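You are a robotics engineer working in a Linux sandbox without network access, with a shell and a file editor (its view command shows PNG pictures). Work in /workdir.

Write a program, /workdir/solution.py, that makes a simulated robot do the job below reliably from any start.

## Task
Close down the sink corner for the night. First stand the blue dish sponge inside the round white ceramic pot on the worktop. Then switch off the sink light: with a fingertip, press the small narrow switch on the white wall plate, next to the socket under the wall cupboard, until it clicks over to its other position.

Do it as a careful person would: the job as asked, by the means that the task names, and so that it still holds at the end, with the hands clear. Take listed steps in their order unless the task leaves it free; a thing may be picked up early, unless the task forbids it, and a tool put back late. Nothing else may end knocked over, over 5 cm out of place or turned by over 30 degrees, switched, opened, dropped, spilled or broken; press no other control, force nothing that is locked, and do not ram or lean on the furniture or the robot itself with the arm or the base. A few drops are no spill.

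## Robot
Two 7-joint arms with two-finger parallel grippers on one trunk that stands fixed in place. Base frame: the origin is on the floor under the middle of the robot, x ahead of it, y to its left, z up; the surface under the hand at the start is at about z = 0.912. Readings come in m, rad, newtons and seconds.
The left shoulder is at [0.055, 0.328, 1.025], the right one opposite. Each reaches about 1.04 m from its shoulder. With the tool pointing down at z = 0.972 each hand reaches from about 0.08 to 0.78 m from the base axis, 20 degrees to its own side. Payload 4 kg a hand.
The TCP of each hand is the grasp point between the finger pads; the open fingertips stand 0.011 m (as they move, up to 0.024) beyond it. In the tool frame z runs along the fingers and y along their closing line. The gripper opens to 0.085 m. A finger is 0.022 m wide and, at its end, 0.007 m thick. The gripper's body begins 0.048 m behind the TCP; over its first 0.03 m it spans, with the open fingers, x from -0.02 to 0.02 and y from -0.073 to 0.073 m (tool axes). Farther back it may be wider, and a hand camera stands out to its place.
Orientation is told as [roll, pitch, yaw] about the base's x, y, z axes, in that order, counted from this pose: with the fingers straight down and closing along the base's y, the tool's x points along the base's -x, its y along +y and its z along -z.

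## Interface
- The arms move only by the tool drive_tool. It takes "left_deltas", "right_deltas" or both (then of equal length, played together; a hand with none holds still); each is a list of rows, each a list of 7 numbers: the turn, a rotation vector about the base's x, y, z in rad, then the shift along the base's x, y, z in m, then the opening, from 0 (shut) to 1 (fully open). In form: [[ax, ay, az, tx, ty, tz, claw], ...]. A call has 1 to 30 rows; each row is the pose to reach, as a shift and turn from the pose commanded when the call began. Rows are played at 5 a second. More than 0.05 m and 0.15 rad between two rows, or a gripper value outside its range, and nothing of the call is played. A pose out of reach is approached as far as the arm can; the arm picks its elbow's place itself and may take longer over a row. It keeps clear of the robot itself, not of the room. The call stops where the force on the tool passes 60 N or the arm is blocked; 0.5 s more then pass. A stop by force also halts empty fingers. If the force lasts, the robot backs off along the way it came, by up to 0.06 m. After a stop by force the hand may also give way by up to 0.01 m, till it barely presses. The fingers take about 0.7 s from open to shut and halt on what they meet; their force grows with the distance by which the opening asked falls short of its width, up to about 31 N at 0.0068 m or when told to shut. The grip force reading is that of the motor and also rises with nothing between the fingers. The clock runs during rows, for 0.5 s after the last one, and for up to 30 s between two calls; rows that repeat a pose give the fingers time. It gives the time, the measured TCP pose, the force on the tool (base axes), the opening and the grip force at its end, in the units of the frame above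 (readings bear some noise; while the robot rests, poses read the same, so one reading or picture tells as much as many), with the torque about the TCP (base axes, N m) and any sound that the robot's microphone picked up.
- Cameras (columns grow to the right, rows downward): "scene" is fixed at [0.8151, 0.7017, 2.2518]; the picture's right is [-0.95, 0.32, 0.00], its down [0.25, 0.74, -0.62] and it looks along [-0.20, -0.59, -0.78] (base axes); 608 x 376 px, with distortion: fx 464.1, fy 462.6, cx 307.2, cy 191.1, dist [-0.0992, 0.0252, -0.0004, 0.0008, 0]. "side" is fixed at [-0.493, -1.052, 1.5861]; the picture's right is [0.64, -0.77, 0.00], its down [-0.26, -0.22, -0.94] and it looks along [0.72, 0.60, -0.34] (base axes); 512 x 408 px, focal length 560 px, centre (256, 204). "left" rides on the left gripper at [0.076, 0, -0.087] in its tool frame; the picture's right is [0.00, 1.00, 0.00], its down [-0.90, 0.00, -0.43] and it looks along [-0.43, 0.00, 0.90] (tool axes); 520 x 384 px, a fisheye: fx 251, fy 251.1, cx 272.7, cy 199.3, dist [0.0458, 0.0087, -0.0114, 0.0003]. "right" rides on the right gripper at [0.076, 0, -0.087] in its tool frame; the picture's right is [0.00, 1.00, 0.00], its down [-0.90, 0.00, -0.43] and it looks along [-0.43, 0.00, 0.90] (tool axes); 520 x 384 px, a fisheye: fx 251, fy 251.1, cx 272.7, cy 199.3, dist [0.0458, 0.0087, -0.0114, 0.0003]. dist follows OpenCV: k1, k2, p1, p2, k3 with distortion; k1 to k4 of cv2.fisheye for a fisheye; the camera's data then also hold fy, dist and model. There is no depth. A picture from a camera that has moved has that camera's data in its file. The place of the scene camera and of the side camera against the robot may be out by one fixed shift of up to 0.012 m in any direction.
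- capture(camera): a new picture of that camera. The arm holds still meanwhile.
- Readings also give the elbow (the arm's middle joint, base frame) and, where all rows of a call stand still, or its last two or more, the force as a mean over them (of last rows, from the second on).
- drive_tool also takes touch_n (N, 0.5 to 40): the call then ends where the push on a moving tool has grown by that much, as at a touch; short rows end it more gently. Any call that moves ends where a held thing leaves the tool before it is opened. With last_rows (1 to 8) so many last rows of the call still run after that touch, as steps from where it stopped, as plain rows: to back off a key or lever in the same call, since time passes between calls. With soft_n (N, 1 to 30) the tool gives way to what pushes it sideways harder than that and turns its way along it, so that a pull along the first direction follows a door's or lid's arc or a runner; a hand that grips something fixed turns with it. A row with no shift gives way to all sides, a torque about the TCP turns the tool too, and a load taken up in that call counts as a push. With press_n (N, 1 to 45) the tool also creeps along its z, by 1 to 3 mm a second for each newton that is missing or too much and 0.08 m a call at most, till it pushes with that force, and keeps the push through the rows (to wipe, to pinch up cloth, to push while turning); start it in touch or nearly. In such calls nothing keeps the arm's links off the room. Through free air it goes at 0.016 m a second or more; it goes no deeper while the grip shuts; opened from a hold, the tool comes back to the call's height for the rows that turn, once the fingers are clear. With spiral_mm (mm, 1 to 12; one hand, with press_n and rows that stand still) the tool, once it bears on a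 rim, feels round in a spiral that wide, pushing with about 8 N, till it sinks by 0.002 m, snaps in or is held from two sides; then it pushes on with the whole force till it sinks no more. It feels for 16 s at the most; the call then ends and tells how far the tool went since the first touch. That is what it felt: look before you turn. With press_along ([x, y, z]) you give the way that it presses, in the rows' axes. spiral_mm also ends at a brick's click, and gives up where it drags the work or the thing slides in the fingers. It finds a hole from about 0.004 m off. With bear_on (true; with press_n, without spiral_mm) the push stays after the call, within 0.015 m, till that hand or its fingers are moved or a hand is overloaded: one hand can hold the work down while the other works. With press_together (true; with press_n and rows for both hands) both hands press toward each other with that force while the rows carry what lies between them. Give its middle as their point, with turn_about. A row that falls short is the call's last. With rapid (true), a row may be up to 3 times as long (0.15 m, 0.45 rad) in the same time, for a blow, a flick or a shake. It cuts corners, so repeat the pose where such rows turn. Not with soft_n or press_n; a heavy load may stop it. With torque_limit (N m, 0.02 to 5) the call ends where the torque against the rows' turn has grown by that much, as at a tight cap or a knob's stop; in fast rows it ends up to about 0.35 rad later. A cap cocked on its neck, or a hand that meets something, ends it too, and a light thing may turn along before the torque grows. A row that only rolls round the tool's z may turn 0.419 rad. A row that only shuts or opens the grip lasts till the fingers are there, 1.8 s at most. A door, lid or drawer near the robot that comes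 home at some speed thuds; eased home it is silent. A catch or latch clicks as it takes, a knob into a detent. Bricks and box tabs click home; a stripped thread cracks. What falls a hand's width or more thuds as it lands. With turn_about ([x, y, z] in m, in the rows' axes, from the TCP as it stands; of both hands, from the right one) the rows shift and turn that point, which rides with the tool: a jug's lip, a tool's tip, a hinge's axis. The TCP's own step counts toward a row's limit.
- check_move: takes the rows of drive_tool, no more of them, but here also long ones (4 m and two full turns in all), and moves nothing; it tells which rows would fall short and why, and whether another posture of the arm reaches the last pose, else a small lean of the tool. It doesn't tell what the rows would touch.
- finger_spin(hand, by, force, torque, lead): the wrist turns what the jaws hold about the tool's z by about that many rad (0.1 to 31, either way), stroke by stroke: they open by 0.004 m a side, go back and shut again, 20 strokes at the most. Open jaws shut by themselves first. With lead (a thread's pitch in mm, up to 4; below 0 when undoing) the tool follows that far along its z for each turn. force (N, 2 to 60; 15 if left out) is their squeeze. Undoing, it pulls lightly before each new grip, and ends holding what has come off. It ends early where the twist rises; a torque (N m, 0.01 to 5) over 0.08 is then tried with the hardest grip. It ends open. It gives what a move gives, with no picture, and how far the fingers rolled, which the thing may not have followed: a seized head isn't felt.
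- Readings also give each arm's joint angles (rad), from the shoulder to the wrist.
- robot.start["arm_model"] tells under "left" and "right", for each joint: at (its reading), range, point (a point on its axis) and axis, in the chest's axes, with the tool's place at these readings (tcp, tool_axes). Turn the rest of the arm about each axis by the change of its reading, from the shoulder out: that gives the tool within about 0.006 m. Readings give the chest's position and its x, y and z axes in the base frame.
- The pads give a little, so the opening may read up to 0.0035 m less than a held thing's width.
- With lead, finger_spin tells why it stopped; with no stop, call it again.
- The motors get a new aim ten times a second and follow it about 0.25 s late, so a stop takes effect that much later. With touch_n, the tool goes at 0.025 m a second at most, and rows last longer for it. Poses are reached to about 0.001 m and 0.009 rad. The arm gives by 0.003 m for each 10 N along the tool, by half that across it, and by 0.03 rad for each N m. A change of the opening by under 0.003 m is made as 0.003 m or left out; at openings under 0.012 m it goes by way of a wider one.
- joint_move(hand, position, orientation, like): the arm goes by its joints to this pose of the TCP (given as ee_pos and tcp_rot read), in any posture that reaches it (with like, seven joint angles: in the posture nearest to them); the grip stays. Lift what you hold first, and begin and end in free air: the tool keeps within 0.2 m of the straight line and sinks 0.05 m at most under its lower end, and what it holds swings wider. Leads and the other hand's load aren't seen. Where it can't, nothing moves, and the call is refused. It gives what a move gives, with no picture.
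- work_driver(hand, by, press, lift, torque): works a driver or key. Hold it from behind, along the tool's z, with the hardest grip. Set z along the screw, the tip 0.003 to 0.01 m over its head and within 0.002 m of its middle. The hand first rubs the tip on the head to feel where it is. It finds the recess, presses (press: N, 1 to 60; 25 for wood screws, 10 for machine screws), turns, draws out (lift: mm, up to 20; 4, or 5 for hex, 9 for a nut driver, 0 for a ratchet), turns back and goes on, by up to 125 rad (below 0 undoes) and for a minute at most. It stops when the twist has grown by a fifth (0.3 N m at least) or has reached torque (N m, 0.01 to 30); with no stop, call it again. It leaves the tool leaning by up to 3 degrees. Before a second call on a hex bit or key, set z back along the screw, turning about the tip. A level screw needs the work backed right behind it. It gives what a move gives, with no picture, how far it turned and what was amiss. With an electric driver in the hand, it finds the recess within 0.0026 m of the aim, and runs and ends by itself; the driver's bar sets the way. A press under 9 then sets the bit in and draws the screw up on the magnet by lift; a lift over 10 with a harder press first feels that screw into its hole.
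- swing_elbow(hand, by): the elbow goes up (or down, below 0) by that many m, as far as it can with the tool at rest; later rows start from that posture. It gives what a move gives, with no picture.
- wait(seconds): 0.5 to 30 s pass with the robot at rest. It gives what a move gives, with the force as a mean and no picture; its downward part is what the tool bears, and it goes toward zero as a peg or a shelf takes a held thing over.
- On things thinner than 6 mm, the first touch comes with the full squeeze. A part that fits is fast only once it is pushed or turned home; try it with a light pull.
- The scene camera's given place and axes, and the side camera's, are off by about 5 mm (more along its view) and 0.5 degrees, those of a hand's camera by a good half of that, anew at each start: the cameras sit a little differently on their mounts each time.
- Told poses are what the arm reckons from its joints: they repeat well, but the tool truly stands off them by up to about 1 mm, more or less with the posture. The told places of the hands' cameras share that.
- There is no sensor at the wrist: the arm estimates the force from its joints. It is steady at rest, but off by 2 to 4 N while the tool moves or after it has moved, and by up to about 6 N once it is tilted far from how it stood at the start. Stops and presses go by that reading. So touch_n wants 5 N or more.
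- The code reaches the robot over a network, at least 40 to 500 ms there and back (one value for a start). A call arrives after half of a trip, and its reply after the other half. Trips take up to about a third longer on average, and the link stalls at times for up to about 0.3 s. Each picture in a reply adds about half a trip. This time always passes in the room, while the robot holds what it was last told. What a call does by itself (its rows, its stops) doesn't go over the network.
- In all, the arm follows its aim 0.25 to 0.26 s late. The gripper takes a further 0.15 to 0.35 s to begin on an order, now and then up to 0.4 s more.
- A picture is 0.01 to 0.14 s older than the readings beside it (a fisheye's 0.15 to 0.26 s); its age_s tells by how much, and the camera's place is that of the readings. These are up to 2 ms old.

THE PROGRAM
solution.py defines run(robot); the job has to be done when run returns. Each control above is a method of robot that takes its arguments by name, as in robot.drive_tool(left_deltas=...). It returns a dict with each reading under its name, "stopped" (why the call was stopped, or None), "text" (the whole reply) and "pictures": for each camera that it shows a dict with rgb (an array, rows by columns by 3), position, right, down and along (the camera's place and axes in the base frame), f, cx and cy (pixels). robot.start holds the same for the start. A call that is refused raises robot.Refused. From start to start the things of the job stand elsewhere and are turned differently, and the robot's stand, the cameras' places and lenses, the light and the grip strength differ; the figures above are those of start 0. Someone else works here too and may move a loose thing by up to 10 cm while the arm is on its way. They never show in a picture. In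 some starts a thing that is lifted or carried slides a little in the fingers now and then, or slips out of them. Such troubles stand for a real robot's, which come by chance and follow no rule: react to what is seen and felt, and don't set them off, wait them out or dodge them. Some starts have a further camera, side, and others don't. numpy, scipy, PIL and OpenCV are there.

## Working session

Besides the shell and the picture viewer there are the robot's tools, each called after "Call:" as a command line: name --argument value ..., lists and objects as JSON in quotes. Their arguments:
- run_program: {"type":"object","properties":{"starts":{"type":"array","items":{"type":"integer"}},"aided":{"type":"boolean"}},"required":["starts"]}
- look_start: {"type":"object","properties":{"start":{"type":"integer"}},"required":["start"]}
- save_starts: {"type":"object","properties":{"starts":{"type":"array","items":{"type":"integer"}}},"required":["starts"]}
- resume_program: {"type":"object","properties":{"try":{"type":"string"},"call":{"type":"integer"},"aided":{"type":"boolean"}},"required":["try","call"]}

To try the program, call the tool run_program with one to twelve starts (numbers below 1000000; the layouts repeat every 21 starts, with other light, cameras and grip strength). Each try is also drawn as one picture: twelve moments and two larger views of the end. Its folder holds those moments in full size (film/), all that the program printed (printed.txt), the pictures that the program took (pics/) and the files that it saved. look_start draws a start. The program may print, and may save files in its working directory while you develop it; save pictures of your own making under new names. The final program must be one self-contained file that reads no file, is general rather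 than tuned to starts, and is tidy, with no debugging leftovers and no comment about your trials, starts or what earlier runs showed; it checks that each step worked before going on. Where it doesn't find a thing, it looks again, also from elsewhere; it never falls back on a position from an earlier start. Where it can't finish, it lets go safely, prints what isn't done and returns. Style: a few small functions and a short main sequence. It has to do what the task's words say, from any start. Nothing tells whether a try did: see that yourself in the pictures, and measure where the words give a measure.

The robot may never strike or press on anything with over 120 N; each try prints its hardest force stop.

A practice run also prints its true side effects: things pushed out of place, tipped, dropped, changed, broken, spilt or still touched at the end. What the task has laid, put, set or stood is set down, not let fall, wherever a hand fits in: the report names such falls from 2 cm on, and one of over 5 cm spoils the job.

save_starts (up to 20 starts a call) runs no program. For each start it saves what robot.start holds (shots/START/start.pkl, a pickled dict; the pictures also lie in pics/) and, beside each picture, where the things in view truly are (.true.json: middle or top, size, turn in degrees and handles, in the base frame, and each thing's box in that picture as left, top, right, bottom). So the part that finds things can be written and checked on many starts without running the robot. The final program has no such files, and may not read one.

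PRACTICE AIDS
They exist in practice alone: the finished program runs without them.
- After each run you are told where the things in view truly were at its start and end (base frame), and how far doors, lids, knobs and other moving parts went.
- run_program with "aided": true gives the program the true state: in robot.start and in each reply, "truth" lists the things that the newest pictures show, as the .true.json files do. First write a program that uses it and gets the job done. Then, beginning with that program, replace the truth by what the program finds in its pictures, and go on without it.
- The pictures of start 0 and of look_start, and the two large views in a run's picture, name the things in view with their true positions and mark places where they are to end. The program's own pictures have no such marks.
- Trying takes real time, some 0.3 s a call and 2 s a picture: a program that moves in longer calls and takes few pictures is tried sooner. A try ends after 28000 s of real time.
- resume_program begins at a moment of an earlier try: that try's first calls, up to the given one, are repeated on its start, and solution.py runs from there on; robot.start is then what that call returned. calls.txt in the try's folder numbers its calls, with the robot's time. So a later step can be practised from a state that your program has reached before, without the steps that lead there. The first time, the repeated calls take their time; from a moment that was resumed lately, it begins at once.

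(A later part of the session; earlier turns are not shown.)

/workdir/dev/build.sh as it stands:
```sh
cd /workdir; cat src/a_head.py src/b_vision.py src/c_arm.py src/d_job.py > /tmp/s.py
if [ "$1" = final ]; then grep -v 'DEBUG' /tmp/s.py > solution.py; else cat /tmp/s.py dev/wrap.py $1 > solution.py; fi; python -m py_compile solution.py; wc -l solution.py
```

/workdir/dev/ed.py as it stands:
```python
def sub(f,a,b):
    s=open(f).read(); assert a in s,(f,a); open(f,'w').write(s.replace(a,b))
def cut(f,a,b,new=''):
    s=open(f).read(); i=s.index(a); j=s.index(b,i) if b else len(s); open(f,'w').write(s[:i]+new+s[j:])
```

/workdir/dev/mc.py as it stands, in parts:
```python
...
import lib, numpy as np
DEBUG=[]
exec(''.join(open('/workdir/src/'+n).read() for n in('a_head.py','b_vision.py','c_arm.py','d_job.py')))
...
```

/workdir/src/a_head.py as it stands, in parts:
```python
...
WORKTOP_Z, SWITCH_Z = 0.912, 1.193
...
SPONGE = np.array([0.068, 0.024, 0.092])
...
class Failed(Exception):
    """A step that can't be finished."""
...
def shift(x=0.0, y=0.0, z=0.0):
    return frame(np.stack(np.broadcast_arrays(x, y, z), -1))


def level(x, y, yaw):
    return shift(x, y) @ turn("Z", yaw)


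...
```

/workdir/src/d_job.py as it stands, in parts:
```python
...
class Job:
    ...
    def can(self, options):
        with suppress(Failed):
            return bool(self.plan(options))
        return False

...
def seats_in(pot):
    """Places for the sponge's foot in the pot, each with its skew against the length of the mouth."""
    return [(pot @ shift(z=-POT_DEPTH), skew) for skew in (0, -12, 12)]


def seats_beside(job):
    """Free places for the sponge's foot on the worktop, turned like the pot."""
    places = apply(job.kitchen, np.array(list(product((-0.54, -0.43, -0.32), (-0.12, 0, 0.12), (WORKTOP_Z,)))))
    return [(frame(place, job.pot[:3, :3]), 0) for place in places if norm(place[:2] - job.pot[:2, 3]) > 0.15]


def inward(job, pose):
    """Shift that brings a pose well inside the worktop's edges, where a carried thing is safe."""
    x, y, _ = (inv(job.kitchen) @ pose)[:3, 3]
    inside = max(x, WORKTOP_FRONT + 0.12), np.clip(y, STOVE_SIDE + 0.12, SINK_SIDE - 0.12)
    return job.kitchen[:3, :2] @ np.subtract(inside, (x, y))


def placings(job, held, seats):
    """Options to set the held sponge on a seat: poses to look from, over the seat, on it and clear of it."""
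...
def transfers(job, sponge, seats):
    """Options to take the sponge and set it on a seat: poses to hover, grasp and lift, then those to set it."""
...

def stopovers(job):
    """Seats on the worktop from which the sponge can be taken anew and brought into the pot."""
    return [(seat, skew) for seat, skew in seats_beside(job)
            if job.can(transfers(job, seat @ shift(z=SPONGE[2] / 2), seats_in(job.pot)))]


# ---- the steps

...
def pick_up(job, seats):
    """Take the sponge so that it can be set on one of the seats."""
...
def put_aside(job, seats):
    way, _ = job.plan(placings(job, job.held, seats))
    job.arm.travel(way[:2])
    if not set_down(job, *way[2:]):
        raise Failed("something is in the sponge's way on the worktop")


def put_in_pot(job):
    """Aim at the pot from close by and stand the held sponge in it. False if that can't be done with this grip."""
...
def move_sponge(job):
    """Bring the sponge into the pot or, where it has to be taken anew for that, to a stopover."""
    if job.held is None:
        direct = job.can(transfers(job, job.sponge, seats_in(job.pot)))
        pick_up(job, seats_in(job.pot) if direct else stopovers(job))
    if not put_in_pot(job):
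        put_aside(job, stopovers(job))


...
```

```bash
cd /workdir && python - <<'E'
import sys; sys.path.insert(0,'dev')
from ed import *
d='src/d_job.py'
cut(d,"def seats_beside(job):","def inward(",'''def seats_beside(job):
    """Free places for the sponge's foot on the worktop, those in its middle first."""
    seats = [job.kitchen @ level(x, y, yaw) @ shift(z=WORKTOP_Z)
             for x, y, yaw in product((-0.43, -0.54, -0.32), (0, -0.12, 0.12), (90, 45, 135, 0))]
    return [(seat, 0) for seat in seats if norm(seat[:2, 3] - job.pot[:2, 3]) > 0.15]


''')
cut(d,"def stopovers(job):","# ---- the steps",'''def can_bring(job, seats):
    return job.can(transfers(job, job.sponge, seats) if job.held is None else placings(job, job.held, seats))


def stopover(job):
    """A seat on the worktop that the sponge can be brought to and from which, taken anew, it gets into the pot."""
    for seat in seats_beside(job):
        if can_bring(job, [seat]) and job.can(transfers(job, seat[0] @ shift(z=SPONGE[2] / 2), seats_in(job.pot))):
            return seat
    raise Failed("there is no free way for the arm")


''')
sub(d,'''        direct = job.can(transfers(job, job.sponge, seats_in(job.pot)))
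        pick_up(job, seats_in(job.pot) if direct else stopovers(job))
    if not put_in_pot(job):
        put_aside(job, stopovers(job))''','''        pick_up(job, seats_in(job.pot) if can_bring(job, seats_in(job.pot)) else [stopover(job)])
    if not put_in_pot(job):
        put_aside(job, [stopover(job)])''')
E
cd dev; sed -i 's/^DEBUG=\[\]$/DEBUG=[]/; s/for n in(.a_head.py.,.b_vision.py.,.c_arm.py.,.d_job.py.)))/for n in("a_head.py","b_vision.py","c_arm.py","d_job.py")).replace("in range(8):","in range(3):"))/' mc.py; export OMP_NUM_THREADS=1 OPENBLAS_NUM_THREADS=1; (timeout 500 python mc.py 300 360 2 > mc1.txt 2>&1 &); timeout 500 python mc.py 200 260 1 > mc2.txt 2>&1; for f in mc1.txt mc2.txt; do wc -l $f; grep -c "put.*put" $f; grep FAIL $f | cut -c1-220; done
```

```text
53 mc1.txt
8
300 [ 0.97 -0.09] pot [-0.3  -0.07 -7.76] sp [ -0.17   0.13 -25.36] FAIL he sponge didn't get there in eight attempts. again3  worst 0.1 cpu 7
302 [ 1.   -0.03] pot [ -0.3   -0.1  -45.72] sp [-0.26  0.05 63.94] FAIL he sponge didn't get there in eight attempts. again3  worst 0.1 cpu 6
303 [ 0.88 -0.42] pot [ -0.42  -0.06 -51.86] sp [-0.16 -0.   62.23] FAIL he sponge didn't get there in eight attempts. again3  worst 0.1 cpu 4
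304 [ 1.03 -0.17] pot [-0.26 -0.1  52.36] sp [ -0.53  -0.19 -28.84] FAIL he sponge didn't get there in eight attempts. again3  worst 0.1 cpu 10
305 [ 0.99 -0.06] pot [-0.3  -0.14 21.07] sp [ -0.15  -0.01 -72.7 ] FAIL he sponge didn't get there in eight attempts. again3  worst 0.1 cpu 6
306 [ 0.86 -0.54] pot [-0.15  0.12 62.81] sp [ -0.13  -0.18 -87.85] FAIL he sponge didn't get there in eight attempts. again3  worst 0.1 cpu 9
308 [ 0.97 -0.08] pot [ -0.32  -0.09 -76.71] sp [-0.18  0.07 49.26] FAIL he sponge didn't get there in eight attempts. again3  worst 0.1 cpu 5
309 [ 0.81 -0.41] pot [-0.47 -0.07 40.77] sp [ -0.15   0.02 -71.63] FAIL he sponge didn't get there in eight attempts. again3  worst 0.1 cpu 7
318 [1.01 0.12] pot [-0.52 -0.03 11.95] sp [-0.14 -0.02 38.14] FAIL he sponge didn't get there in eight attempts. again3  worst 0.1 cpu 6
319 [ 0.97 -0.43] pot [ -0.43  -0.05 -26.47] sp [-0.28  0.04 49.96] FAIL he sponge didn't get there in eight attempts. again3  worst 0.1 cpu 5
322 [ 0.9  -0.35] pot [ -0.56  -0.02 -10.01] sp [ -0.18   0.   -36.97] FAIL he sponge didn't get there in eight attempts. again3  worst 0.2 cpu 8
327 [ 0.91 -0.11] pot [ -0.5    0.06 -73.02] sp [-0.19  0.04  1.11] FAIL he sponge didn't get there in eight attempts. again3  worst 0.1 cpu 9
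332 [ 0.95 -0.49] pot [ -0.25  -0.08 -34.98] sp [-0.12 -0.12 -2.19] FAIL he sponge didn't get there in eight attempts. again3  worst 0.1 cpu 8
333 [1.02 0.09] pot [-0.17  0.12 21.48] sp [-0.22  0.01 57.37] FAIL he sponge didn't get there in eight attempts. again3  worst 0.1 cpu 8
334 [ 0.88 -0.25] pot [ -0.41  -0.07 -27.85] sp [ -0.32   0.15 -78.76] FAIL he sponge didn't get there in eight attempts. again3  worst 0.1 cpu 5
338 [ 1.04 -0.03] pot [ -0.27   0.09 -60.33] sp [-0.19 -0.17 34.34] FAIL he sponge didn't get there in eight attempts. again3  worst 0.1 cpu 7
340 [0.97 0.02] pot [-0.24  0.12 14.49] sp [-0.19 -0.17 16.99] FAIL he sponge didn't get there in eight attempts. again3  worst 0.1 cpu 7
341 [ 0.96 -0.13] pot [ -0.12  -0.14 -36.71] sp [ -0.26   0.12 -57.8 ] FAIL he sponge didn't get there in eight attempts. again3  worst 0.1 cpu 10
349 [ 0.91 -0.32] pot [ -0.45   0.03 -13.13] sp [ -0.14   0.11 -70.53] FAIL he sponge didn't get there in eight attempts. again3  worst 0.1 cpu 5
350 [0.95 0.07] pot [-0.24  0.05 39.87] sp [-0.41 -0.19 43.04] FAIL he sponge didn't get there in eight attempts. again3  worst 0.1 cpu 8
352 [ 0.91 -0.38] pot [-0.11  0.08 70.29] sp [-0.26  0.11 73.89] FAIL he sponge didn't get there in eight attempts. again3  worst 0.1 cpu 10
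60 mc2.txt
3
200 [ 0.99 -0.11] pot [-0.48  0.01  9.21] sp [ -0.35  -0.06 -79.06] FAIL he sponge didn't get there in eight attempts. again3  worst 0.1 cpu 5
203 [ 0.93 -0.01] pot [-0.46 -0.07 65.18] sp [-0.31 -0.04 38.61] FAIL he sponge didn't get there in eight attempts. again3  worst 0.1 cpu 5
205 [0.91 0.08] pot [ -0.48  -0.04 -65.66] sp [ -0.38  -0.16 -20.7 ] FAIL he sponge didn't get there in eight attempts. again3  worst 0.1 cpu 6
207 [ 0.9  -0.38] pot [-0.29  0.08 -3.69] sp [-0.2  -0.09 29.27] FAIL he sponge didn't get there in eight attempts. again3  worst 0.1 cpu 7
211 [ 0.88 -0.25] pot [-0.25 -0.07 89.14] sp [ -0.15   0.   -70.96] FAIL he sponge didn't get there in eight attempts. again3  worst 0.1 cpu 9
212 [ 0.92 -0.16] pot [ -0.18  -0.11 -64.82] sp [ -0.12   0.03 -47.12] FAIL he sponge didn't get there in eight attempts. again3  worst 0.1 cpu 9
213 [ 1.  -0.1] pot [-0.38 -0.05 60.36] sp [ -0.2   -0.16 -42.38] FAIL he sponge didn't get there in eight attempts. again3  worst 0.1 cpu 6
214 [ 0.88 -0.51] pot [-0.13 -0.02 58.79] sp [-0.14 -0.18 -8.28] FAIL he sponge didn't get there in eight attempts. again3  worst 0.1 cpu 10
220 [0.9  0.07] pot [-0.12 -0.06 46.83] sp [-0.32  0.14 62.94] FAIL he sponge didn't get there in eight attempts. again3  worst 0.2 cpu 17
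223 [0.94 0.07] pot [-0.19 -0.16 75.24] sp [-0.14 -0.01 -0.07] FAIL he sponge didn't get there in eight attempts. again3  worst 0.1 cpu 8
224 [ 0.92 -0.19] pot [-0.52  0.05 70.01] sp [-0.38  0.01 30.46] FAIL he sponge didn't get there in eight attempts. again3  worst 0.2 cpu 8
228 [ 0.95 -0.1 ] pot [ -0.09   0.01 -18.67] sp [ -0.33  -0.18 -76.42] FAIL he sponge didn't get there in eight attempts. again3  worst 0.1 cpu 13
229 [1.03 0.06] pot [ -0.42   0.02 -19.56] sp [ -0.27  -0.07 -17.71] FAIL he sponge didn't get there in eight attempts. again3  worst 0.1 cpu 3
230 [ 0.9  -0.57] pot [-0.08 -0.04 76.45] sp [ -0.13   0.12 -30.48] FAIL he sponge didn't get there in eight attempts. again3  worst 0.1 cpu 9
231 [ 1.03 -0.18] pot [ -0.37  -0.   -13.46] sp [-0.3  -0.14 76.34] FAIL he sponge didn't get there in eight attempts. again3  worst 0.1 cpu 5
232 [ 0.99 -0.16] pot [-0.15 -0.12 48.77] sp [ -0.27   0.07 -10.67] FAIL he sponge didn't get there in eight attempts. again3  worst 0.1 cpu 8
234 [0.95 0.  ] pot [-0.42 -0.01 46.54] sp [-0.19 -0.13 -8.51] FAIL he sponge didn't get there in eight attempts. again3  worst 0.1 cpu 4
235 [ 0.81 -0.22] pot [ -0.52   0.1  -26.77] sp [-0.2  -0.07 21.57] FAIL he sponge didn't get there in eight attempts. again3  worst 0.2 cpu 6
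238 [ 0.97 -0.28] pot [-0.28  0.09 28.78] sp [-0.29 -0.07 36.01] FAIL he sponge didn't get there in eight attempts. again3  worst 0.1 cpu 9
239 [ 0.85 -0.57] pot [ -0.37   0.1  -44.93] sp [-0.44 -0.17 79.16] FAIL he sponge didn't get there in eight attempts. again3  worst 0.1 cpu 8
245 [ 0.89 -0.28] pot [-0.51 -0.02 -1.04] sp [ -0.19  -0.1  -47.69] FAIL he sponge didn't get there in eight attempts. again3  worst 0.2 cpu 5
246 [ 0.86 -0.4 ] pot [ -0.49   0.13 -47.21] sp [-0.17 -0.17 13.25] FAIL he sponge didn't get there in eight attempts. again3  worst 0.1 cpu 6
252 [ 0.96 -0.17] pot [-0.32 -0.13 89.47] sp [-0.15  0.13 42.62] FAIL he sponge didn't get there in eight attempts. again3  worst 0.1 cpu 7
257 [ 1.02 -0.03] pot [ -0.55  -0.04 -10.39] sp [-0.15 -0.01 70.86] FAIL he sponge didn't get there in eight attempts. again3  worst 0.1 cpu 6
258 [ 0.98 -0.32] pot [-0.51  0.   68.61] sp [ -0.32  -0.01 -22.19] FAIL he sponge didn't get there in eight attempts. again3  worst 0.1 cpu 4
```

```bash
cd /workdir && bash dev/build.sh; cat dev/t10.py
```

```text
784 solution.py
from off import *
for d in sorted(glob.glob('/workdir/runs/'+sys.argv[1])):
    P,st=pics(d); K=tk(d); G=[x for x in P if x[1].endswith('pick_up')][-1]; out=d.split('start')[-1]
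    ref=None
    for k,tag,p,t,T in [G]+[x for x in P if 'put_in_pot' in x[1]]:
        v=View(p,G[3]@inv(t)); r=blue_outline(v,K,0.5); e=outline_errors(v,r,shift(z=-0.03)@frame(G[3][:3,3]))
        if ref is None: ref=e
        else: out+=f' [{(e-ref).min()*1000:.0f} {(e-ref).max()*1000:.0f}]'
    C=pickle.load(open(d+'/calls.pkl','rb')); s='left' if 'left_deltas' in C[-1][1] else 'right'
    g=[(r[s+'_finger_gap'],r[s+'_grip_force']) for n,kw,r in C if 0.004<r[s+'_finger_gap']<0.068]
    F=max(norm(r[s+'_force']) for n,kw,r in C); nst=sum(1 for n,kw,r in C if n=='drive_tool' and abs(list(kw.values())[0][-1][5]+0.004)<1e-6)
    print(out,'tilt',round(np.degrees(np.arccos(-G[3][2,2]))),g[0][0],[x[1] for x in g],f'F{F:.0f} steps{nst}')
```

Call:
run_program --starts '[105,106,107,108,109,110,111,112,113,114,115,116]'

```text
start 105: the program ran to its end; ended at 79 s after 42 calls; force stops 0; side effects: none; picture: runs/013_start105/film.png
truly, at the start (base frame, m): dish sponge middle [0.365, -0.621, 0.958]; sponge pot top [0.595, -0.592, 0.948], turned -120.0 degrees; sink light switch middle [0.821, -0.477, 1.197], turned to 25.0 degrees (shut -25.0, open 25.0); faucet spout middle [0.681, 0.246, 1.171], turned to 0.0 degrees (shut -10.0, open 85.0); left tip-out tray middle [0.299, 0.423, 0.774], turned to -0.0 degrees (shut 0.0, open 42.0); sponge pot middle [0.595, -0.592, 0.964], turned -120.0 degrees; top kitchen drawer middle [0.393, -0.483, 0.764], slid to 0.0 (shut 0.0, open 0.36); paper towel roll middle [0.593, 0.705, 1.051], turned -95.0 degrees; dish soap pump middle [0.816, 0.362, 1.17], slid to -0.0 (shut 0.0, open 0.016)
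truly, at the end (base frame, m): dish sponge middle [0.598, -0.591, 0.994]; sink light switch middle [0.821, -0.477, 1.188], turned to -25.0 degrees (shut -25.0, open 25.0); sponge pot middle [0.595, -0.592, 0.964], turned -120.0 degrees; faucet spout middle [0.681, 0.246, 1.171], turned to 0.0 degrees (shut -10.0, open 85.0); left tip-out tray middle [0.299, 0.423, 0.774], turned to -0.0 degrees (shut 0.0, open 42.0); stove kettle middle [0.568, -0.869, 1.058], turned -87.0 degrees; paper towel roll middle [0.593, 0.705, 1.051], turned -95.0 degrees; dish soap pump middle [0.816, 0.362, 1.17], slid to -0.0 (shut 0.0, open 0.016)
truly, parts that move: sink light switch turns from -25 (shut) to 25 (open) degrees: 25 at the start, -25 to 25 on the way, -25 at the end; faucet spout turns from -10 (shut) to 85 (open) degrees: 0 at the start, 0 to 0 on the way, 0 at the end; left tip-out tray turns from 0 (shut) to 42 (open) degrees: -0 at the start, -0 to -0 on the way, -0 at the end; top kitchen drawer slides from 0 (shut) to 360 (open) mm: 0 at the start, 0 to 0 on the way, 0 at the end; dish soap pump slides from 0 (shut) to 16 (open) mm: -0 at the start, -0 to -0 on the way, -0 at the end
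Done: the sponge stands in the pot and the switch has clicked over.

start 106: the program ran to its end; ended at 89 s after 45 calls; force stops 0; side effects: none; picture: runs/013_start106/film.png
truly, at the start (base frame, m): dish sponge middle [0.387, 0.079, 0.958]; sink light switch middle [0.967, 0.129, 1.197], turned to 25.0 degrees (shut -25.0, open 25.0); burner grate middle [0.478, -0.26, 0.931], turned -90.0 degrees; rear left burner knob middle [0.319, -0.33, 0.832], turned to 0.0 degrees (shut 0.0, open 160.0); front left burner knob middle [0.32, -0.235, 0.832], turned to 0.0 degrees (shut 0.0, open 160.0); oven knob middle [0.318, -0.469, 0.832], turned to 0.0 degrees (shut 0.0, open 270.0); kettle lid middle [0.75, -0.297, 1.083], turned -82.0 degrees; stove kettle middle [0.748, -0.282, 1.058], turned -82.0 degrees; right tip-out tray middle [0.369, 0.503, 0.774], turned to -0.0 degrees (shut 0.0, open 42.0); burner grate middle [0.474, -0.68, 0.931], turned -90.0 degrees; rear right burner knob middle [0.317, -0.608, 0.832], turned to 0.0 degrees (shut 0.0, open 160.0); burner grate middle [0.748, -0.282, 0.931], turned -90.0 degrees
truly, at the end (base frame, m): dish sponge middle [0.652, 0.007, 0.994]; sink light switch middle [0.967, 0.129, 1.188], turned to -25.0 degrees (shut -25.0, open 25.0); sponge pot middle [0.65, 0.008, 0.964], turned 52.0 degrees; rear right burner knob middle [0.317, -0.608, 0.832], turned to 0.0 degrees (shut 0.0, open 160.0); front right burner knob middle [0.316, -0.703, 0.832], turned to 0.0 degrees (shut 0.0, open 160.0); oven knob middle [0.318, -0.469, 0.832], turned to 0.0 degrees (shut 0.0, open 270.0); burner grate middle [0.474, -0.68, 0.931], turned -90.0 degrees; kettle lid middle [0.75, -0.297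, 1.083], turned -82.0 degrees; stove kettle middle [0.748, -0.282, 1.058], turned -82.0 degrees
truly, parts that move: sink light switch turns from -25 (shut) to 25 (open) degrees: 25 at the start, -25 to 25 on the way, -25 at the end; rear left burner knob turns from 0 (shut) to 160 (open) degrees: 0 at the start, 0 to 0 on the way, 0 at the end; front left burner knob turns from 0 (shut) to 160 (open) degrees: 0 at the start, 0 to 0 on the way, 0 at the end; oven knob turns from 0 (shut) to 270 (open) degrees: 0 at the start, 0 to 0 on the way, 0 at the end; right tip-out tray turns from 0 (shut) to 42 (open) degrees: -0 at the start, -0 to -0 on the way, -0 at the end; rear right burner knob turns from 0 (shut) to 160 (open) degrees: 0 at the start, 0 to 0 on the way, 0 at the end; front right burner knob turns from 0 (shut) to 160 (open) degrees: 0 at the start, 0 to 0 on the way, 0 at the end; top kitchen drawer slides from 0 (shut) to 360 (open) mm: 0 at the start, 0 to 0 on the way, 0 at the end
Done: the sponge stands in the pot and the switch has clicked over.

start 107: the program ran to its end; ended at 98 s after 42 calls; force stops 0; side effects: none; picture: runs/013_start107/film.png
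truly, at the start (base frame, m): dish sponge middle [0.455, -0.642, 0.958]; sponge pot top [0.348, -0.451, 0.948], turned 115.0 degrees; sink light switch middle [0.859, -0.468, 1.197], turned to 25.0 degrees (shut -25.0, open 25.0); sponge pot middle [0.348, -0.451, 0.964], turned 115.0 degrees; faucet spout middle [0.636, 0.234, 1.171], turned to 0.0 degrees (shut -10.0, open 85.0); left tip-out tray middle [0.237, 0.366, 0.774], turned to -0.0 degrees (shut 0.0, open 42.0); dish soap pump middle [0.757, 0.365, 1.17], slid to -0.0 (shut 0.0, open 0.016); paper towel roll middle [0.444, 0.726, 1.051], turned -89.0 degrees; dish soap bottle middle [0.767, 0.365, 1.03], turned -89.0 degrees; top kitchen drawer middle [0.435, -0.524, 0.764], slid to 0.0 (shut 0.0, open 0.36); right tip-out tray middle [0.249, -0.114, 0.774], turned to -0.0 degrees (shut 0.0, open 42.0)
truly, at the end (base frame, m): dish sponge middle [0.349, -0.452, 0.994]; sink light switch middle [0.859, -0.468, 1.188], turned to -25.0 degrees (shut -25.0, open 25.0); faucet spout middle [0.636, 0.234, 1.171], turned to 0.0 degrees (shut -10.0, open 85.0); left tip-out tray middle [0.237, 0.366, 0.774], turned to -0.0 degrees (shut 0.0, open 42.0); dish soap pump middle [0.757, 0.365, 1.17], slid to -0.0 (shut 0.0, open 0.016); paper towel roll middle [0.444, 0.726, 1.051], turned -89.0 degrees; dish soap bottle middle [0.767, 0.365, 1.03], turned -89.0 degrees; sponge pot middle [0.348, -0.451, 0.964], turned 115.0 degrees; kettle lid middle [0.655, -0.901, 1.083], turned -81.0 degrees; stove kettle middle [0.653, -0.886, 1.058], turned -81.0 degrees
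truly, parts that move: sink light switch turns from -25 (shut) to 25 (open) degrees: 25 at the start, -25 to 25 on the way, -25 at the end; faucet spout turns from -10 (shut) to 85 (open) degrees: 0 at the start, 0 to 0 on the way, 0 at the end; left tip-out tray turns from 0 (shut) to 42 (open) degrees: -0 at the start, -0 to -0 on the way, -0 at the end; dish soap pump slides from 0 (shut) to 16 (open) mm: -0 at the start, -0 to -0 on the way, -0 at the end; top kitchen drawer slides from 0 (shut) to 360 (open) mm: 0 at the start, 0 to 0 on the way, 0 at the end; right tip-out tray turns from 0 (shut) to 42 (open) degrees: -0 at the start, -0 to -0 on the way, -0 at the end; second kitchen drawer slides from 0 (shut) to 360 (open) mm: 0 at the start, 0 to 0 on the way, 0 at the end
Done: the sponge stands in the pot and the switch has clicked over.

start 108: the program ran to its end; ended at 84 s after 43 calls; force stops 0; side effects: none; picture: runs/013_start108/film.png
truly, at the start (base frame, m): dish sponge middle [0.474, -0.668, 0.958]; sink light switch middle [0.936, -0.467, 1.197], turned to 25.0 degrees (shut -25.0, open 25.0); paper towel roll middle [0.38, 0.645, 1.051], turned -85.0 degrees; faucet spout middle [0.671, 0.22, 1.171], turned to 0.0 degrees (shut -10.0, open 85.0); left tip-out tray middle [0.265, 0.327, 0.774], turned to -0.0 degrees (shut 0.0, open 42.0); front left burner knob middle [0.326, -0.89, 0.832], turned to 0.0 degrees (shut 0.0, open 160.0); dish soap pump middle [0.784, 0.358, 1.17], slid to -0.0 (shut 0.0, open 0.016); dish soap bottle middle [0.794, 0.359, 1.03], turned -85.0 degrees; burner grate middle [0.486, -0.901, 0.931], turned -85.0 degrees
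truly, at the end (base frame, m): dish sponge middle [0.542, -0.402, 0.994]; sink light switch middle [0.936, -0.467, 1.188], turned to -25.0 degrees (shut -25.0, open 25.0); paper towel roll middle [0.38, 0.645, 1.051], turned -85.0 degrees; faucet spout middle [0.671, 0.22, 1.171], turned to 0.0 degrees (shut -10.0, open 85.0); sponge pot middle [0.539, -0.403, 0.964], turned 15.0 degrees; left tip-out tray middle [0.265, 0.327, 0.774], turned to -0.0 degrees (shut 0.0, open 42.0); dish soap pump middle [0.784, 0.358, 1.17], slid to -0.0 (shut 0.0, open 0.016); dish soap bottle middle [0.794, 0.359, 1.03], turned -85.0 degrees; kettle lid middle [0.76, -0.912, 1.083], turned -77.0 degrees; stove kettle middle [0.756, -0.897, 1.058], turned -77.0 degrees
truly, parts that move: sink light switch turns from -25 (shut) to 25 (open) degrees: 25 at the start, -25 to 25 on the way, -25 at the end; faucet spout turns from -10 (shut) to 85 (open) degrees: 0 at the start, 0 to 0 on the way, 0 at the end; left tip-out tray turns from 0 (shut) to 42 (open) degrees: -0 at the start, -0 to -0 on the way, -0 at the end; front left burner knob turns from 0 (shut) to 160 (open) degrees: 0 at the start, 0 to 0 on the way, 0 at the end; dish soap pump slides from 0 (shut) to 16 (open) mm: -0 at the start, -0 to -0 on the way, -0 at the end; right tip-out tray turns from 0 (shut) to 42 (open) degrees: -0 at the start, -0 to -0 on the way, -0 at the end; top kitchen drawer slides from 0 (shut) to 360 (open) mm: 0 at the start, 0 to 0 on the way, 0 at the end
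Done: the sponge stands in the pot and the switch has clicked over.

start 109: the program ran to its end; ended at 80 s after 41 calls; force stops 0; side effects: none; picture: runs/013_start109/film.png
truly, at the start (base frame, m): dish sponge middle [0.318, -0.449, 0.958]; sink light switch middle [0.89, -0.572, 1.197], turned to 25.0 degrees (shut -25.0, open 25.0); paper towel roll middle [0.564, 0.617, 1.051], turned -95.0 degrees; left tip-out tray middle [0.365, 0.326, 0.774], turned to -0.0 degrees (shut 0.0, open 42.0); sponge pot middle [0.662, -0.542, 0.964], turned 119.0 degrees; right tip-out tray middle [0.323, -0.152, 0.774], turned to -0.0 degrees (shut 0.0, open 42.0); faucet spout middle [0.746, 0.151, 1.171], turned to 0.0 degrees (shut -10.0, open 85.0); top kitchen drawer middle [0.462, -0.58, 0.764], slid to 0.0 (shut 0.0, open 0.36)
truly, at the end (base frame, m): dish sponge middle [0.663, -0.541, 0.994]; sink light switch middle [0.89, -0.572, 1.188], turned to -25.0 degrees (shut -25.0, open 25.0); sponge pot middle [0.662, -0.542, 0.964], turned 119.0 degrees; paper towel roll middle [0.564, 0.617, 1.051], turned -95.0 degrees; left tip-out tray middle [0.365, 0.326, 0.774], turned to -0.0 degrees (shut 0.0, open 42.0); faucet spout middle [0.746, 0.151, 1.171], turned to 0.0 degrees (shut -10.0, open 85.0); kettle lid middle [0.64, -0.979, 1.083], turned -87.0 degrees; stove kettle middle [0.639, -0.965, 1.058], turned -87.0 degrees
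truly, parts that move: sink light switch turns from -25 (shut) to 25 (open) degrees: 25 at the start, -25 to 25 on the way, -25 at the end; left tip-out tray turns from 0 (shut) to 42 (open) degrees: -0 at the start, -0 to -0 on the way, -0 at the end; right tip-out tray turns from 0 (shut) to 42 (open) degrees: -0 at the start, -0 to -0 on the way, -0 at the end; faucet spout turns from -10 (shut) to 85 (open) degrees: 0 at the start, 0 to 0 on the way, 0 at the end; top kitchen drawer slides from 0 (shut) to 360 (open) mm: 0 at the start, 0 to 0 on the way, 0 at the end; front left burner knob turns from 0 (shut) to 160 (open) degrees: 0 at the start, 0 to 0 on the way, 0 at the end; second kitchen drawer slides from 0 (shut) to 360 (open) mm: 0 at the start, 0 to 0 on the way, 0 at the end
Done: the sponge stands in the pot and the switch has clicked over.

start 110: the program ran to its end; ended at 103 s after 52 calls; force stops 0; side effects: none; picture: runs/013_start110/film.png
truly, at the start (base frame, m): dish sponge middle [0.551, -0.111, 0.958]; sink light switch middle [1.023, 0.033, 1.197], turned to 25.0 degrees (shut -25.0, open 25.0); burner grate middle [0.549, -0.374, 0.931], turned -88.0 degrees; front left burner knob middle [0.39, -0.354, 0.832], turned to 0.0 degrees (shut 0.0, open 160.0); rear left burner knob middle [0.392, -0.449, 0.832], turned to 0.0 degrees (shut 0.0, open 160.0); right tip-out tray middle [0.412, 0.385, 0.774], turned to -0.0 degrees (shut 0.0, open 42.0); oven knob middle [0.396, -0.588, 0.832], turned to 0.0 degrees (shut 0.0, open 270.0)
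truly, at the end (base frame, m): dish sponge middle [0.875, 0.112, 0.994]; sink light switch middle [1.023, 0.033, 1.188], turned to -25.0 degrees (shut -25.0, open 25.0); sponge pot middle [0.865, 0.107, 0.964], turned 16.0 degrees; kettle lid middle [0.821, -0.401, 1.083], turned -80.0 degrees; stove kettle middle [0.819, -0.386, 1.058], turned -80.0 degrees; burner grate middle [0.819, -0.386, 0.931], turned -88.0 degrees
truly, parts that move: sink light switch turns from -25 (shut) to 25 (open) degrees: 25 at the start, -25 to 25 on the way, -25 at the end; front left burner knob turns from 0 (shut) to 160 (open) degrees: 0 at the start, 0 to 0 on the way, 0 at the end; rear left burner knob turns from 0 (shut) to 160 (open) degrees: 0 at the start, 0 to 0 on the way, 0 at the end; right tip-out tray turns from 0 (shut) to 42 (open) degrees: -0 at the start, -0 to -0 on the way, -0 at the end; oven knob turns from 0 (shut) to 270 (open) degrees: 0 at the start, 0 to 0 on the way, 0 at the end; rear right burner knob turns from 0 (shut) to 160 (open) degrees: 0 at the start, 0 to 0 on the way, 0 at the end; top kitchen drawer slides from 0 (shut) to 360 (open) mm: 0 at the start, 0 to 0 on the way, 0 at the end; second kitchen drawer slides from 0 (shut) to 360 (open) mm: 0 at the start, 0 to 0 on the way, 0 at the end
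Done: the sponge stands in the pot and the switch has clicked over.

start 111: the program ran to its end; ended at 89 s after 43 calls; force stops 0; side effects: none; picture: runs/013_start111/film.png
truly, at the start (base frame, m): dish sponge middle [0.361, -0.388, 0.958]; sponge pot top [0.537, -0.283, 0.948], turned -146.0 degrees; sink light switch middle [0.811, -0.356, 1.197], turned to 25.0 degrees (shut -25.0, open 25.0); faucet spout middle [0.601, 0.351, 1.171], turned to 0.0 degrees (shut -10.0, open 85.0); sponge pot middle [0.537, -0.283, 0.964], turned -146.0 degrees; dish soap pump middle [0.725, 0.479, 1.17], slid to -0.0 (shut 0.0, open 0.016); faucet lever middle [0.722, 0.21, 0.996], turned to 0.0 degrees (shut 0.0, open 50.0); dish soap bottle middle [0.735, 0.479, 1.03], turned -90.0 degrees
truly, at the end (base frame, m): dish sponge middle [0.535, -0.283, 0.994]; sponge pot top [0.537, -0.283, 0.948], turned -146.0 degrees; sink light switch middle [0.811, -0.356, 1.188], turned to -25.0 degrees (shut -25.0, open 25.0); sponge pot middle [0.537, -0.283, 0.964], turned -146.0 degrees; paper towel roll middle [0.367, 0.798, 1.051], turned -90.0 degrees; kettle lid middle [0.599, -0.784, 1.083], turned -82.0 degrees; stove kettle middle [0.597, -0.77, 1.058], turned -82.0 degrees
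truly, parts that move: sink light switch turns from -25 (shut) to 25 (open) degrees: 25 at the start, -25 to 25 on the way, -25 at the end; faucet spout turns from -10 (shut) to 85 (open) degrees: 0 at the start, 0 to 0 on the way, 0 at the end; dish soap pump slides from 0 (shut) to 16 (open) mm: -0 at the start, -0 to -0 on the way, -0 at the end; faucet lever turns from 0 (shut) to 50 (open) degrees: 0 at the start, 0 to 0 on the way, 0 at the end
Done: the sponge stands in the pot and the switch has clicked over.

start 112: the program ran to its end; ended at 105 s after 49 calls; force stops 0; side effects: none; picture: runs/013_start112/film.png
truly, at the start (base frame, m): dish sponge middle [0.213, -0.63, 0.958]; sponge pot top [0.712, -0.473, 0.948], turned 95.0 degrees; paper towel roll middle [0.386, 0.592, 1.051], turned -90.0 degrees; faucet spout middle [0.6, 0.145, 1.171], turned to 0.0 degrees (shut -10.0, open 85.0); dish soap pump middle [0.723, 0.273, 1.17], slid to -0.0 (shut 0.0, open 0.016); dish soap bottle middle [0.734, 0.273, 1.03], turned -90.0 degrees; dishwasher tablet middle [0.617, 0.564, 0.919], turned -66.0 degrees; left tip-out tray middle [0.203, 0.284, 0.774], turned to -0.0 degrees (shut 0.0, open 42.0); sponge pot middle [0.712, -0.473, 0.964], turned 95.0 degrees; right tip-out tray middle [0.206, -0.196, 0.774], turned to -0.0 degrees (shut 0.0, open 42.0); dishwasher tablet middle [0.629, 0.609, 0.919], turned -78.0 degrees
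truly, at the end (base frame, m): dish sponge middle [0.713, -0.47, 0.994]; sponge pot top [0.712, -0.473, 0.948], turned 95.0 degrees; sink light switch middle [0.809, -0.561, 1.188], turned to -25.0 degrees (shut -25.0, open 25.0); sponge pot middle [0.712, -0.473, 0.964], turned 95.0 degrees; paper towel roll middle [0.386, 0.592, 1.051], turned -90.0 degrees; faucet spout middle [0.6, 0.145, 1.171], turned to 0.0 degrees (shut -10.0, open 85.0); dish soap pump middle [0.723, 0.273, 1.17], slid to -0.0 (shut 0.0, open 0.016); dish soap bottle middle [0.734, 0.273, 1.03], turned -90.0 degrees; dishwasher tablet middle [0.617, 0.564, 0.919], turned -66.0 degrees; left tip-out tray middle [0.203, 0.284, 0.774], turned to -0.0 degrees (shut 0.0, open 42.0); dishwasher tablet middle [0.629, 0.609, 0.919], turned -78.0 degrees
truly, parts that move: faucet spout turns from -10 (shut) to 85 (open) degrees: 0 at the start, 0 to 0 on the way, 0 at the end; dish soap pump slides from 0 (shut) to 16 (open) mm: -0 at the start, -0 to -0 on the way, -0 at the end; left tip-out tray turns from 0 (shut) to 42 (open) degrees: -0 at the start, -0 to -0 on the way, -0 at the end; right tip-out tray turns from 0 (shut) to 42 (open) degrees: -0 at the start, -0 to -0 on the way, -0 at the end; top kitchen drawer slides from 0 (shut) to 360 (open) mm: 0 at the start, 0 to 0 on the way, 0 at the end; sink light switch turns from -25 (shut) to 25 (open) degrees: 25 at the start, -25 to 25 on the way, -25 at the end; rear left burner knob turns from 0 (shut) to 160 (open) degrees: 0 at the start, 0 to 0 on the way, 0 at the end; second kitchen drawer slides from 0 (shut) to 360 (open) mm: 0 at the start, 0 to 0 on the way, 0 at the end
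Done: the sponge stands in the pot and the switch has clicked over.

start 113: the program ran to its end; ended at 95 s after 44 calls; force stops 0; side effects: none; picture: runs/013_start113/film.png
truly, at the start (base frame, m): dish sponge middle [0.36, -0.477, 0.958]; sink light switch middle [0.953, -0.361, 1.197], turned to 25.0 degrees (shut -25.0, open 25.0); sponge pot middle [0.555, -0.471, 0.964], turned 163.0 degrees; faucet spout middle [0.72, 0.337, 1.171], turned to 0.0 degrees (shut -10.0, open 85.0); left tip-out tray middle [0.319, 0.463, 0.774], turned to -0.0 degrees (shut 0.0, open 42.0); top kitchen drawer middle [0.53, -0.424, 0.764], slid to 0.0 (shut 0.0, open 0.36)
truly, at the end (base frame, m): dish sponge middle [0.556, -0.471, 0.994]; sink light switch middle [0.953, -0.361, 1.188], turned to -25.0 degrees (shut -25.0, open 25.0); sponge pot middle [0.555, -0.471, 0.964], turned 163.0 degrees; paper towel roll middle [0.471, 0.776, 1.051], turned -88.0 degrees; stove kettle middle [0.754, -0.783, 1.058], turned -80.0 degrees
truly, parts that move: sink light switch turns from -25 (shut) to 25 (open) degrees: 25 at the start, -25 to 25 on the way, -25 at the end; faucet spout turns from -10 (shut) to 85 (open) degrees: 0 at the start, 0 to 0 on the way, 0 at the end; left tip-out tray turns from 0 (shut) to 42 (open) degrees: -0 at the start, -0 to -0 on the way, -0 at the end; top kitchen drawer slides from 0 (shut) to 360 (open) mm: 0 at the start, 0 to 0 on the way, 0 at the end; front left burner knob turns from 0 (shut) to 160 (open) degrees: 0 at the start, 0 to 0 on the way, 0 at the end; rear left burner knob turns from 0 (shut) to 160 (open) degrees: 0 at the start, 0 to 0 on the way, 0 at the end; second kitchen drawer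 slides from 0 (shut) to 360 (open) mm: 0 at the start, 0 to 0 on the way, 0 at the end
Done: the sponge stands in the pot and the switch has clicked over.

start 114: the program ran to its end; ended at 104 s after 46 calls; force stops 0; side effects: none; picture: runs/013_start114/film.png
truly, at the start (base frame, m): dish sponge middle [0.585, 0.069, 0.958]; sink light switch middle [1.037, 0.015, 1.197], turned to 25.0 degrees (shut -25.0, open 25.0); burner grate middle [0.554, -0.382, 0.931], turned -90.0 degrees; front left burner knob middle [0.395, -0.359, 0.832], turned to 0.0 degrees (shut 0.0, open 160.0); rear left burner knob middle [0.396, -0.454, 0.832], turned to 0.0 degrees (shut 0.0, open 160.0); right tip-out tray middle [0.433, 0.38, 0.774], turned to -0.0 degrees (shut 0.0, open 42.0); oven knob middle [0.397, -0.593, 0.832], turned to 0.0 degrees (shut 0.0, open 270.0)
truly, at the end (base frame, m): dish sponge middle [0.708, 0.087, 0.994]; sink light switch middle [1.037, 0.015, 1.188], turned to -25.0 degrees (shut -25.0, open 25.0); sponge pot middle [0.706, 0.085, 0.964], turned -83.0 degrees; oven knob middle [0.397, -0.593, 0.832], turned to 0.0 degrees (shut 0.0, open 270.0); rear right burner knob middle [0.398, -0.732, 0.832], turned to 0.0 degrees (shut 0.0, open 160.0)
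truly, parts that move: sink light switch turns from -25 (shut) to 25 (open) degrees: 25 at the start, -25 to 25 on the way, -25 at the end; front left burner knob turns from 0 (shut) to 160 (open) degrees: 0 at the start, 0 to 0 on the way, 0 at the end; rear left burner knob turns from 0 (shut) to 160 (open) degrees: 0 at the start, 0 to 0 on the way, 0 at the end; right tip-out tray turns from 0 (shut) to 42 (open) degrees: -0 at the start, -0 to -0 on the way, -0 at the end; oven knob turns from 0 (shut) to 270 (open) degrees: 0 at the start, 0 to 0 on the way, 0 at the end; rear right burner knob turns from 0 (shut) to 160 (open) degrees: 0 at the start, 0 to 0 on the way, 0 at the end; top kitchen drawer slides from 0 (shut) to 360 (open) mm: 0 at the start, 0 to 0 on the way, 0 at the end; second kitchen drawer slides from 0 (shut) to 360 (open) mm: 0 at the start, 0 to 0 on the way, 0 at the end
Done: the sponge stands in the pot and the switch has clicked over.

start 115: the program ran to its end; ended at 91 s after 42 calls; force stops 0; side effects: none; picture: runs/013_start115/film.png
truly, at the start (base frame, m): dish sponge middle [0.609, -0.519, 0.958]; sponge pot top [0.541, -0.301, 0.948], turned 119.0 degrees; sink light switch middle [0.988, -0.417, 1.197], turned to 25.0 degrees (shut -25.0, open 25.0); left tip-out tray middle [0.368, 0.418, 0.774], turned to -0.0 degrees (shut 0.0, open 42.0); front left burner knob middle [0.352, -0.8, 0.832], turned to 0.0 degrees (shut 0.0, open 160.0); faucet spout middle [0.767, 0.286, 1.171], turned to 0.0 degrees (shut -10.0, open 85.0); rear left burner knob middle [0.354, -0.895, 0.832], turned to 0.0 degrees (shut 0.0, open 160.0); burner grate middle [0.511, -0.821, 0.931], turned -89.0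 degrees
truly, at the end (base frame, m): dish sponge middle [0.542, -0.301, 0.994]; sponge pot top [0.541, -0.301, 0.948], turned 119.0 degrees; sink light switch middle [0.988, -0.417, 1.188], turned to -25.0 degrees (shut -25.0, open 25.0); left tip-out tray middle [0.368, 0.418, 0.774], turned to -0.0 degrees (shut 0.0, open 42.0); faucet spout middle [0.767, 0.286, 1.171], turned to 0.0 degrees (shut -10.0, open 85.0); sponge pot middle [0.541, -0.301, 0.964], turned 119.0 degrees; kettle lid middle [0.784, -0.849, 1.083], turned -81.0 degrees; stove kettle middle [0.781, -0.835, 1.058], turned -81.0 degrees
truly, parts that move: sink light switch turns from -25 (shut) to 25 (open) degrees: 25 at the start, -25 to 25 on the way, -25 at the end; left tip-out tray turns from 0 (shut) to 42 (open) degrees: -0 at the start, -0 to -0 on the way, -0 at the end; front left burner knob turns from 0 (shut) to 160 (open) degrees: 0 at the start, 0 to 0 on the way, 0 at the end; faucet spout turns from -10 (shut) to 85 (open) degrees: 0 at the start, 0 to 0 on the way, 0 at the end; rear left burner knob turns from 0 (shut) to 160 (open) degrees: 0 at the start, 0 to 0 on the way, 0 at the end; top kitchen drawer slides from 0 (shut) to 360 (open) mm: 0 at the start, 0 to 0 on the way, 0 at the end; second kitchen drawer slides from 0 (shut) to 360 (open) mm: 0 at the start, 0 to 0 on the way, 0 at the end; right tip-out tray turns from 0 (shut) to 42 (open) degrees: -0 at the start, -0 to -0 on the way, -0 at the end
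Done: the sponge stands in the pot and the switch has clicked over.

start 116: the program ran to its end; ended at 89 s after 43 calls; force stops 0; side effects: none; picture: runs/013_start116/film.png
truly, at the start (base frame, m): dish sponge middle [0.536, -0.066, 0.958]; sink light switch middle [0.976, -0.038, 1.197], turned to 25.0 degrees (shut -25.0, open 25.0); burner grate middle [0.451, -0.377, 0.931], turned -96.0 degrees; kettle lid middle [0.717, -0.44, 1.083], turned -88.0 degrees; stove kettle middle [0.717, -0.426, 1.058], turned -88.0 degrees; burner grate middle [0.717, -0.426, 0.931], turned -96.0 degrees; sponge pot middle [0.695, -0.113, 0.964], turned 162.0 degrees; front left burner knob middle [0.296, -0.336, 0.832], turned to 0.0 degrees (shut 0.0, open 160.0); right tip-out tray middle [0.418, 0.393, 0.774], turned to -0.0 degrees (shut 0.0, open 42.0); rear left burner knob middle [0.285, -0.43, 0.832], turned to 0.0 degrees (shut 0.0, open 160.0); oven knob middle [0.271, -0.569, 0.832], turned to 0.0 degrees (shut 0.0, open 270.0)
truly, at the end (base frame, m): dish sponge middle [0.696, -0.114, 0.994]; sink light switch middle [0.976, -0.038, 1.188], turned to -25.0 degrees (shut -25.0, open 25.0); sponge pot middle [0.695, -0.113, 0.964], turned 162.0 degrees; kettle lid middle [0.717, -0.44, 1.083], turned -88.0 degrees; stove kettle middle [0.717, -0.426, 1.058], turned -88.0 degrees; burner grate middle [0.717, -0.426, 0.931], turned -96.0 degrees
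truly, parts that move: sink light switch turns from -25 (shut) to 25 (open) degrees: 25 at the start, -25 to 25 on the way, -25 at the end; front left burner knob turns from 0 (shut) to 160 (open) degrees: 0 at the start, 0 to 0 on the way, 0 at the end; right tip-out tray turns from 0 (shut) to 42 (open) degrees: -0 at the start, -0 to -0 on the way, -0 at the end; rear left burner knob turns from 0 (shut) to 160 (open) degrees: 0 at the start, 0 to 0 on the way, 0 at the end; oven knob turns from 0 (shut) to 270 (open) degrees: 0 at the start, 0 to 0 on the way, 0 at the end; rear right burner knob turns from 0 (shut) to 160 (open) degrees: 0 at the start, 0 to 0 on the way, 0 at the end; front right burner knob turns from 0 (shut) to 160 (open) degrees: 0 at the start, 0 to 0 on the way, 0 at the end; top kitchen drawer slides from 0 (shut) to 360 (open) mm: 0 at the start, 0 to 0 on the way, 0 at the end
Done: the sponge stands in the pot and the switch has clicked over.
```

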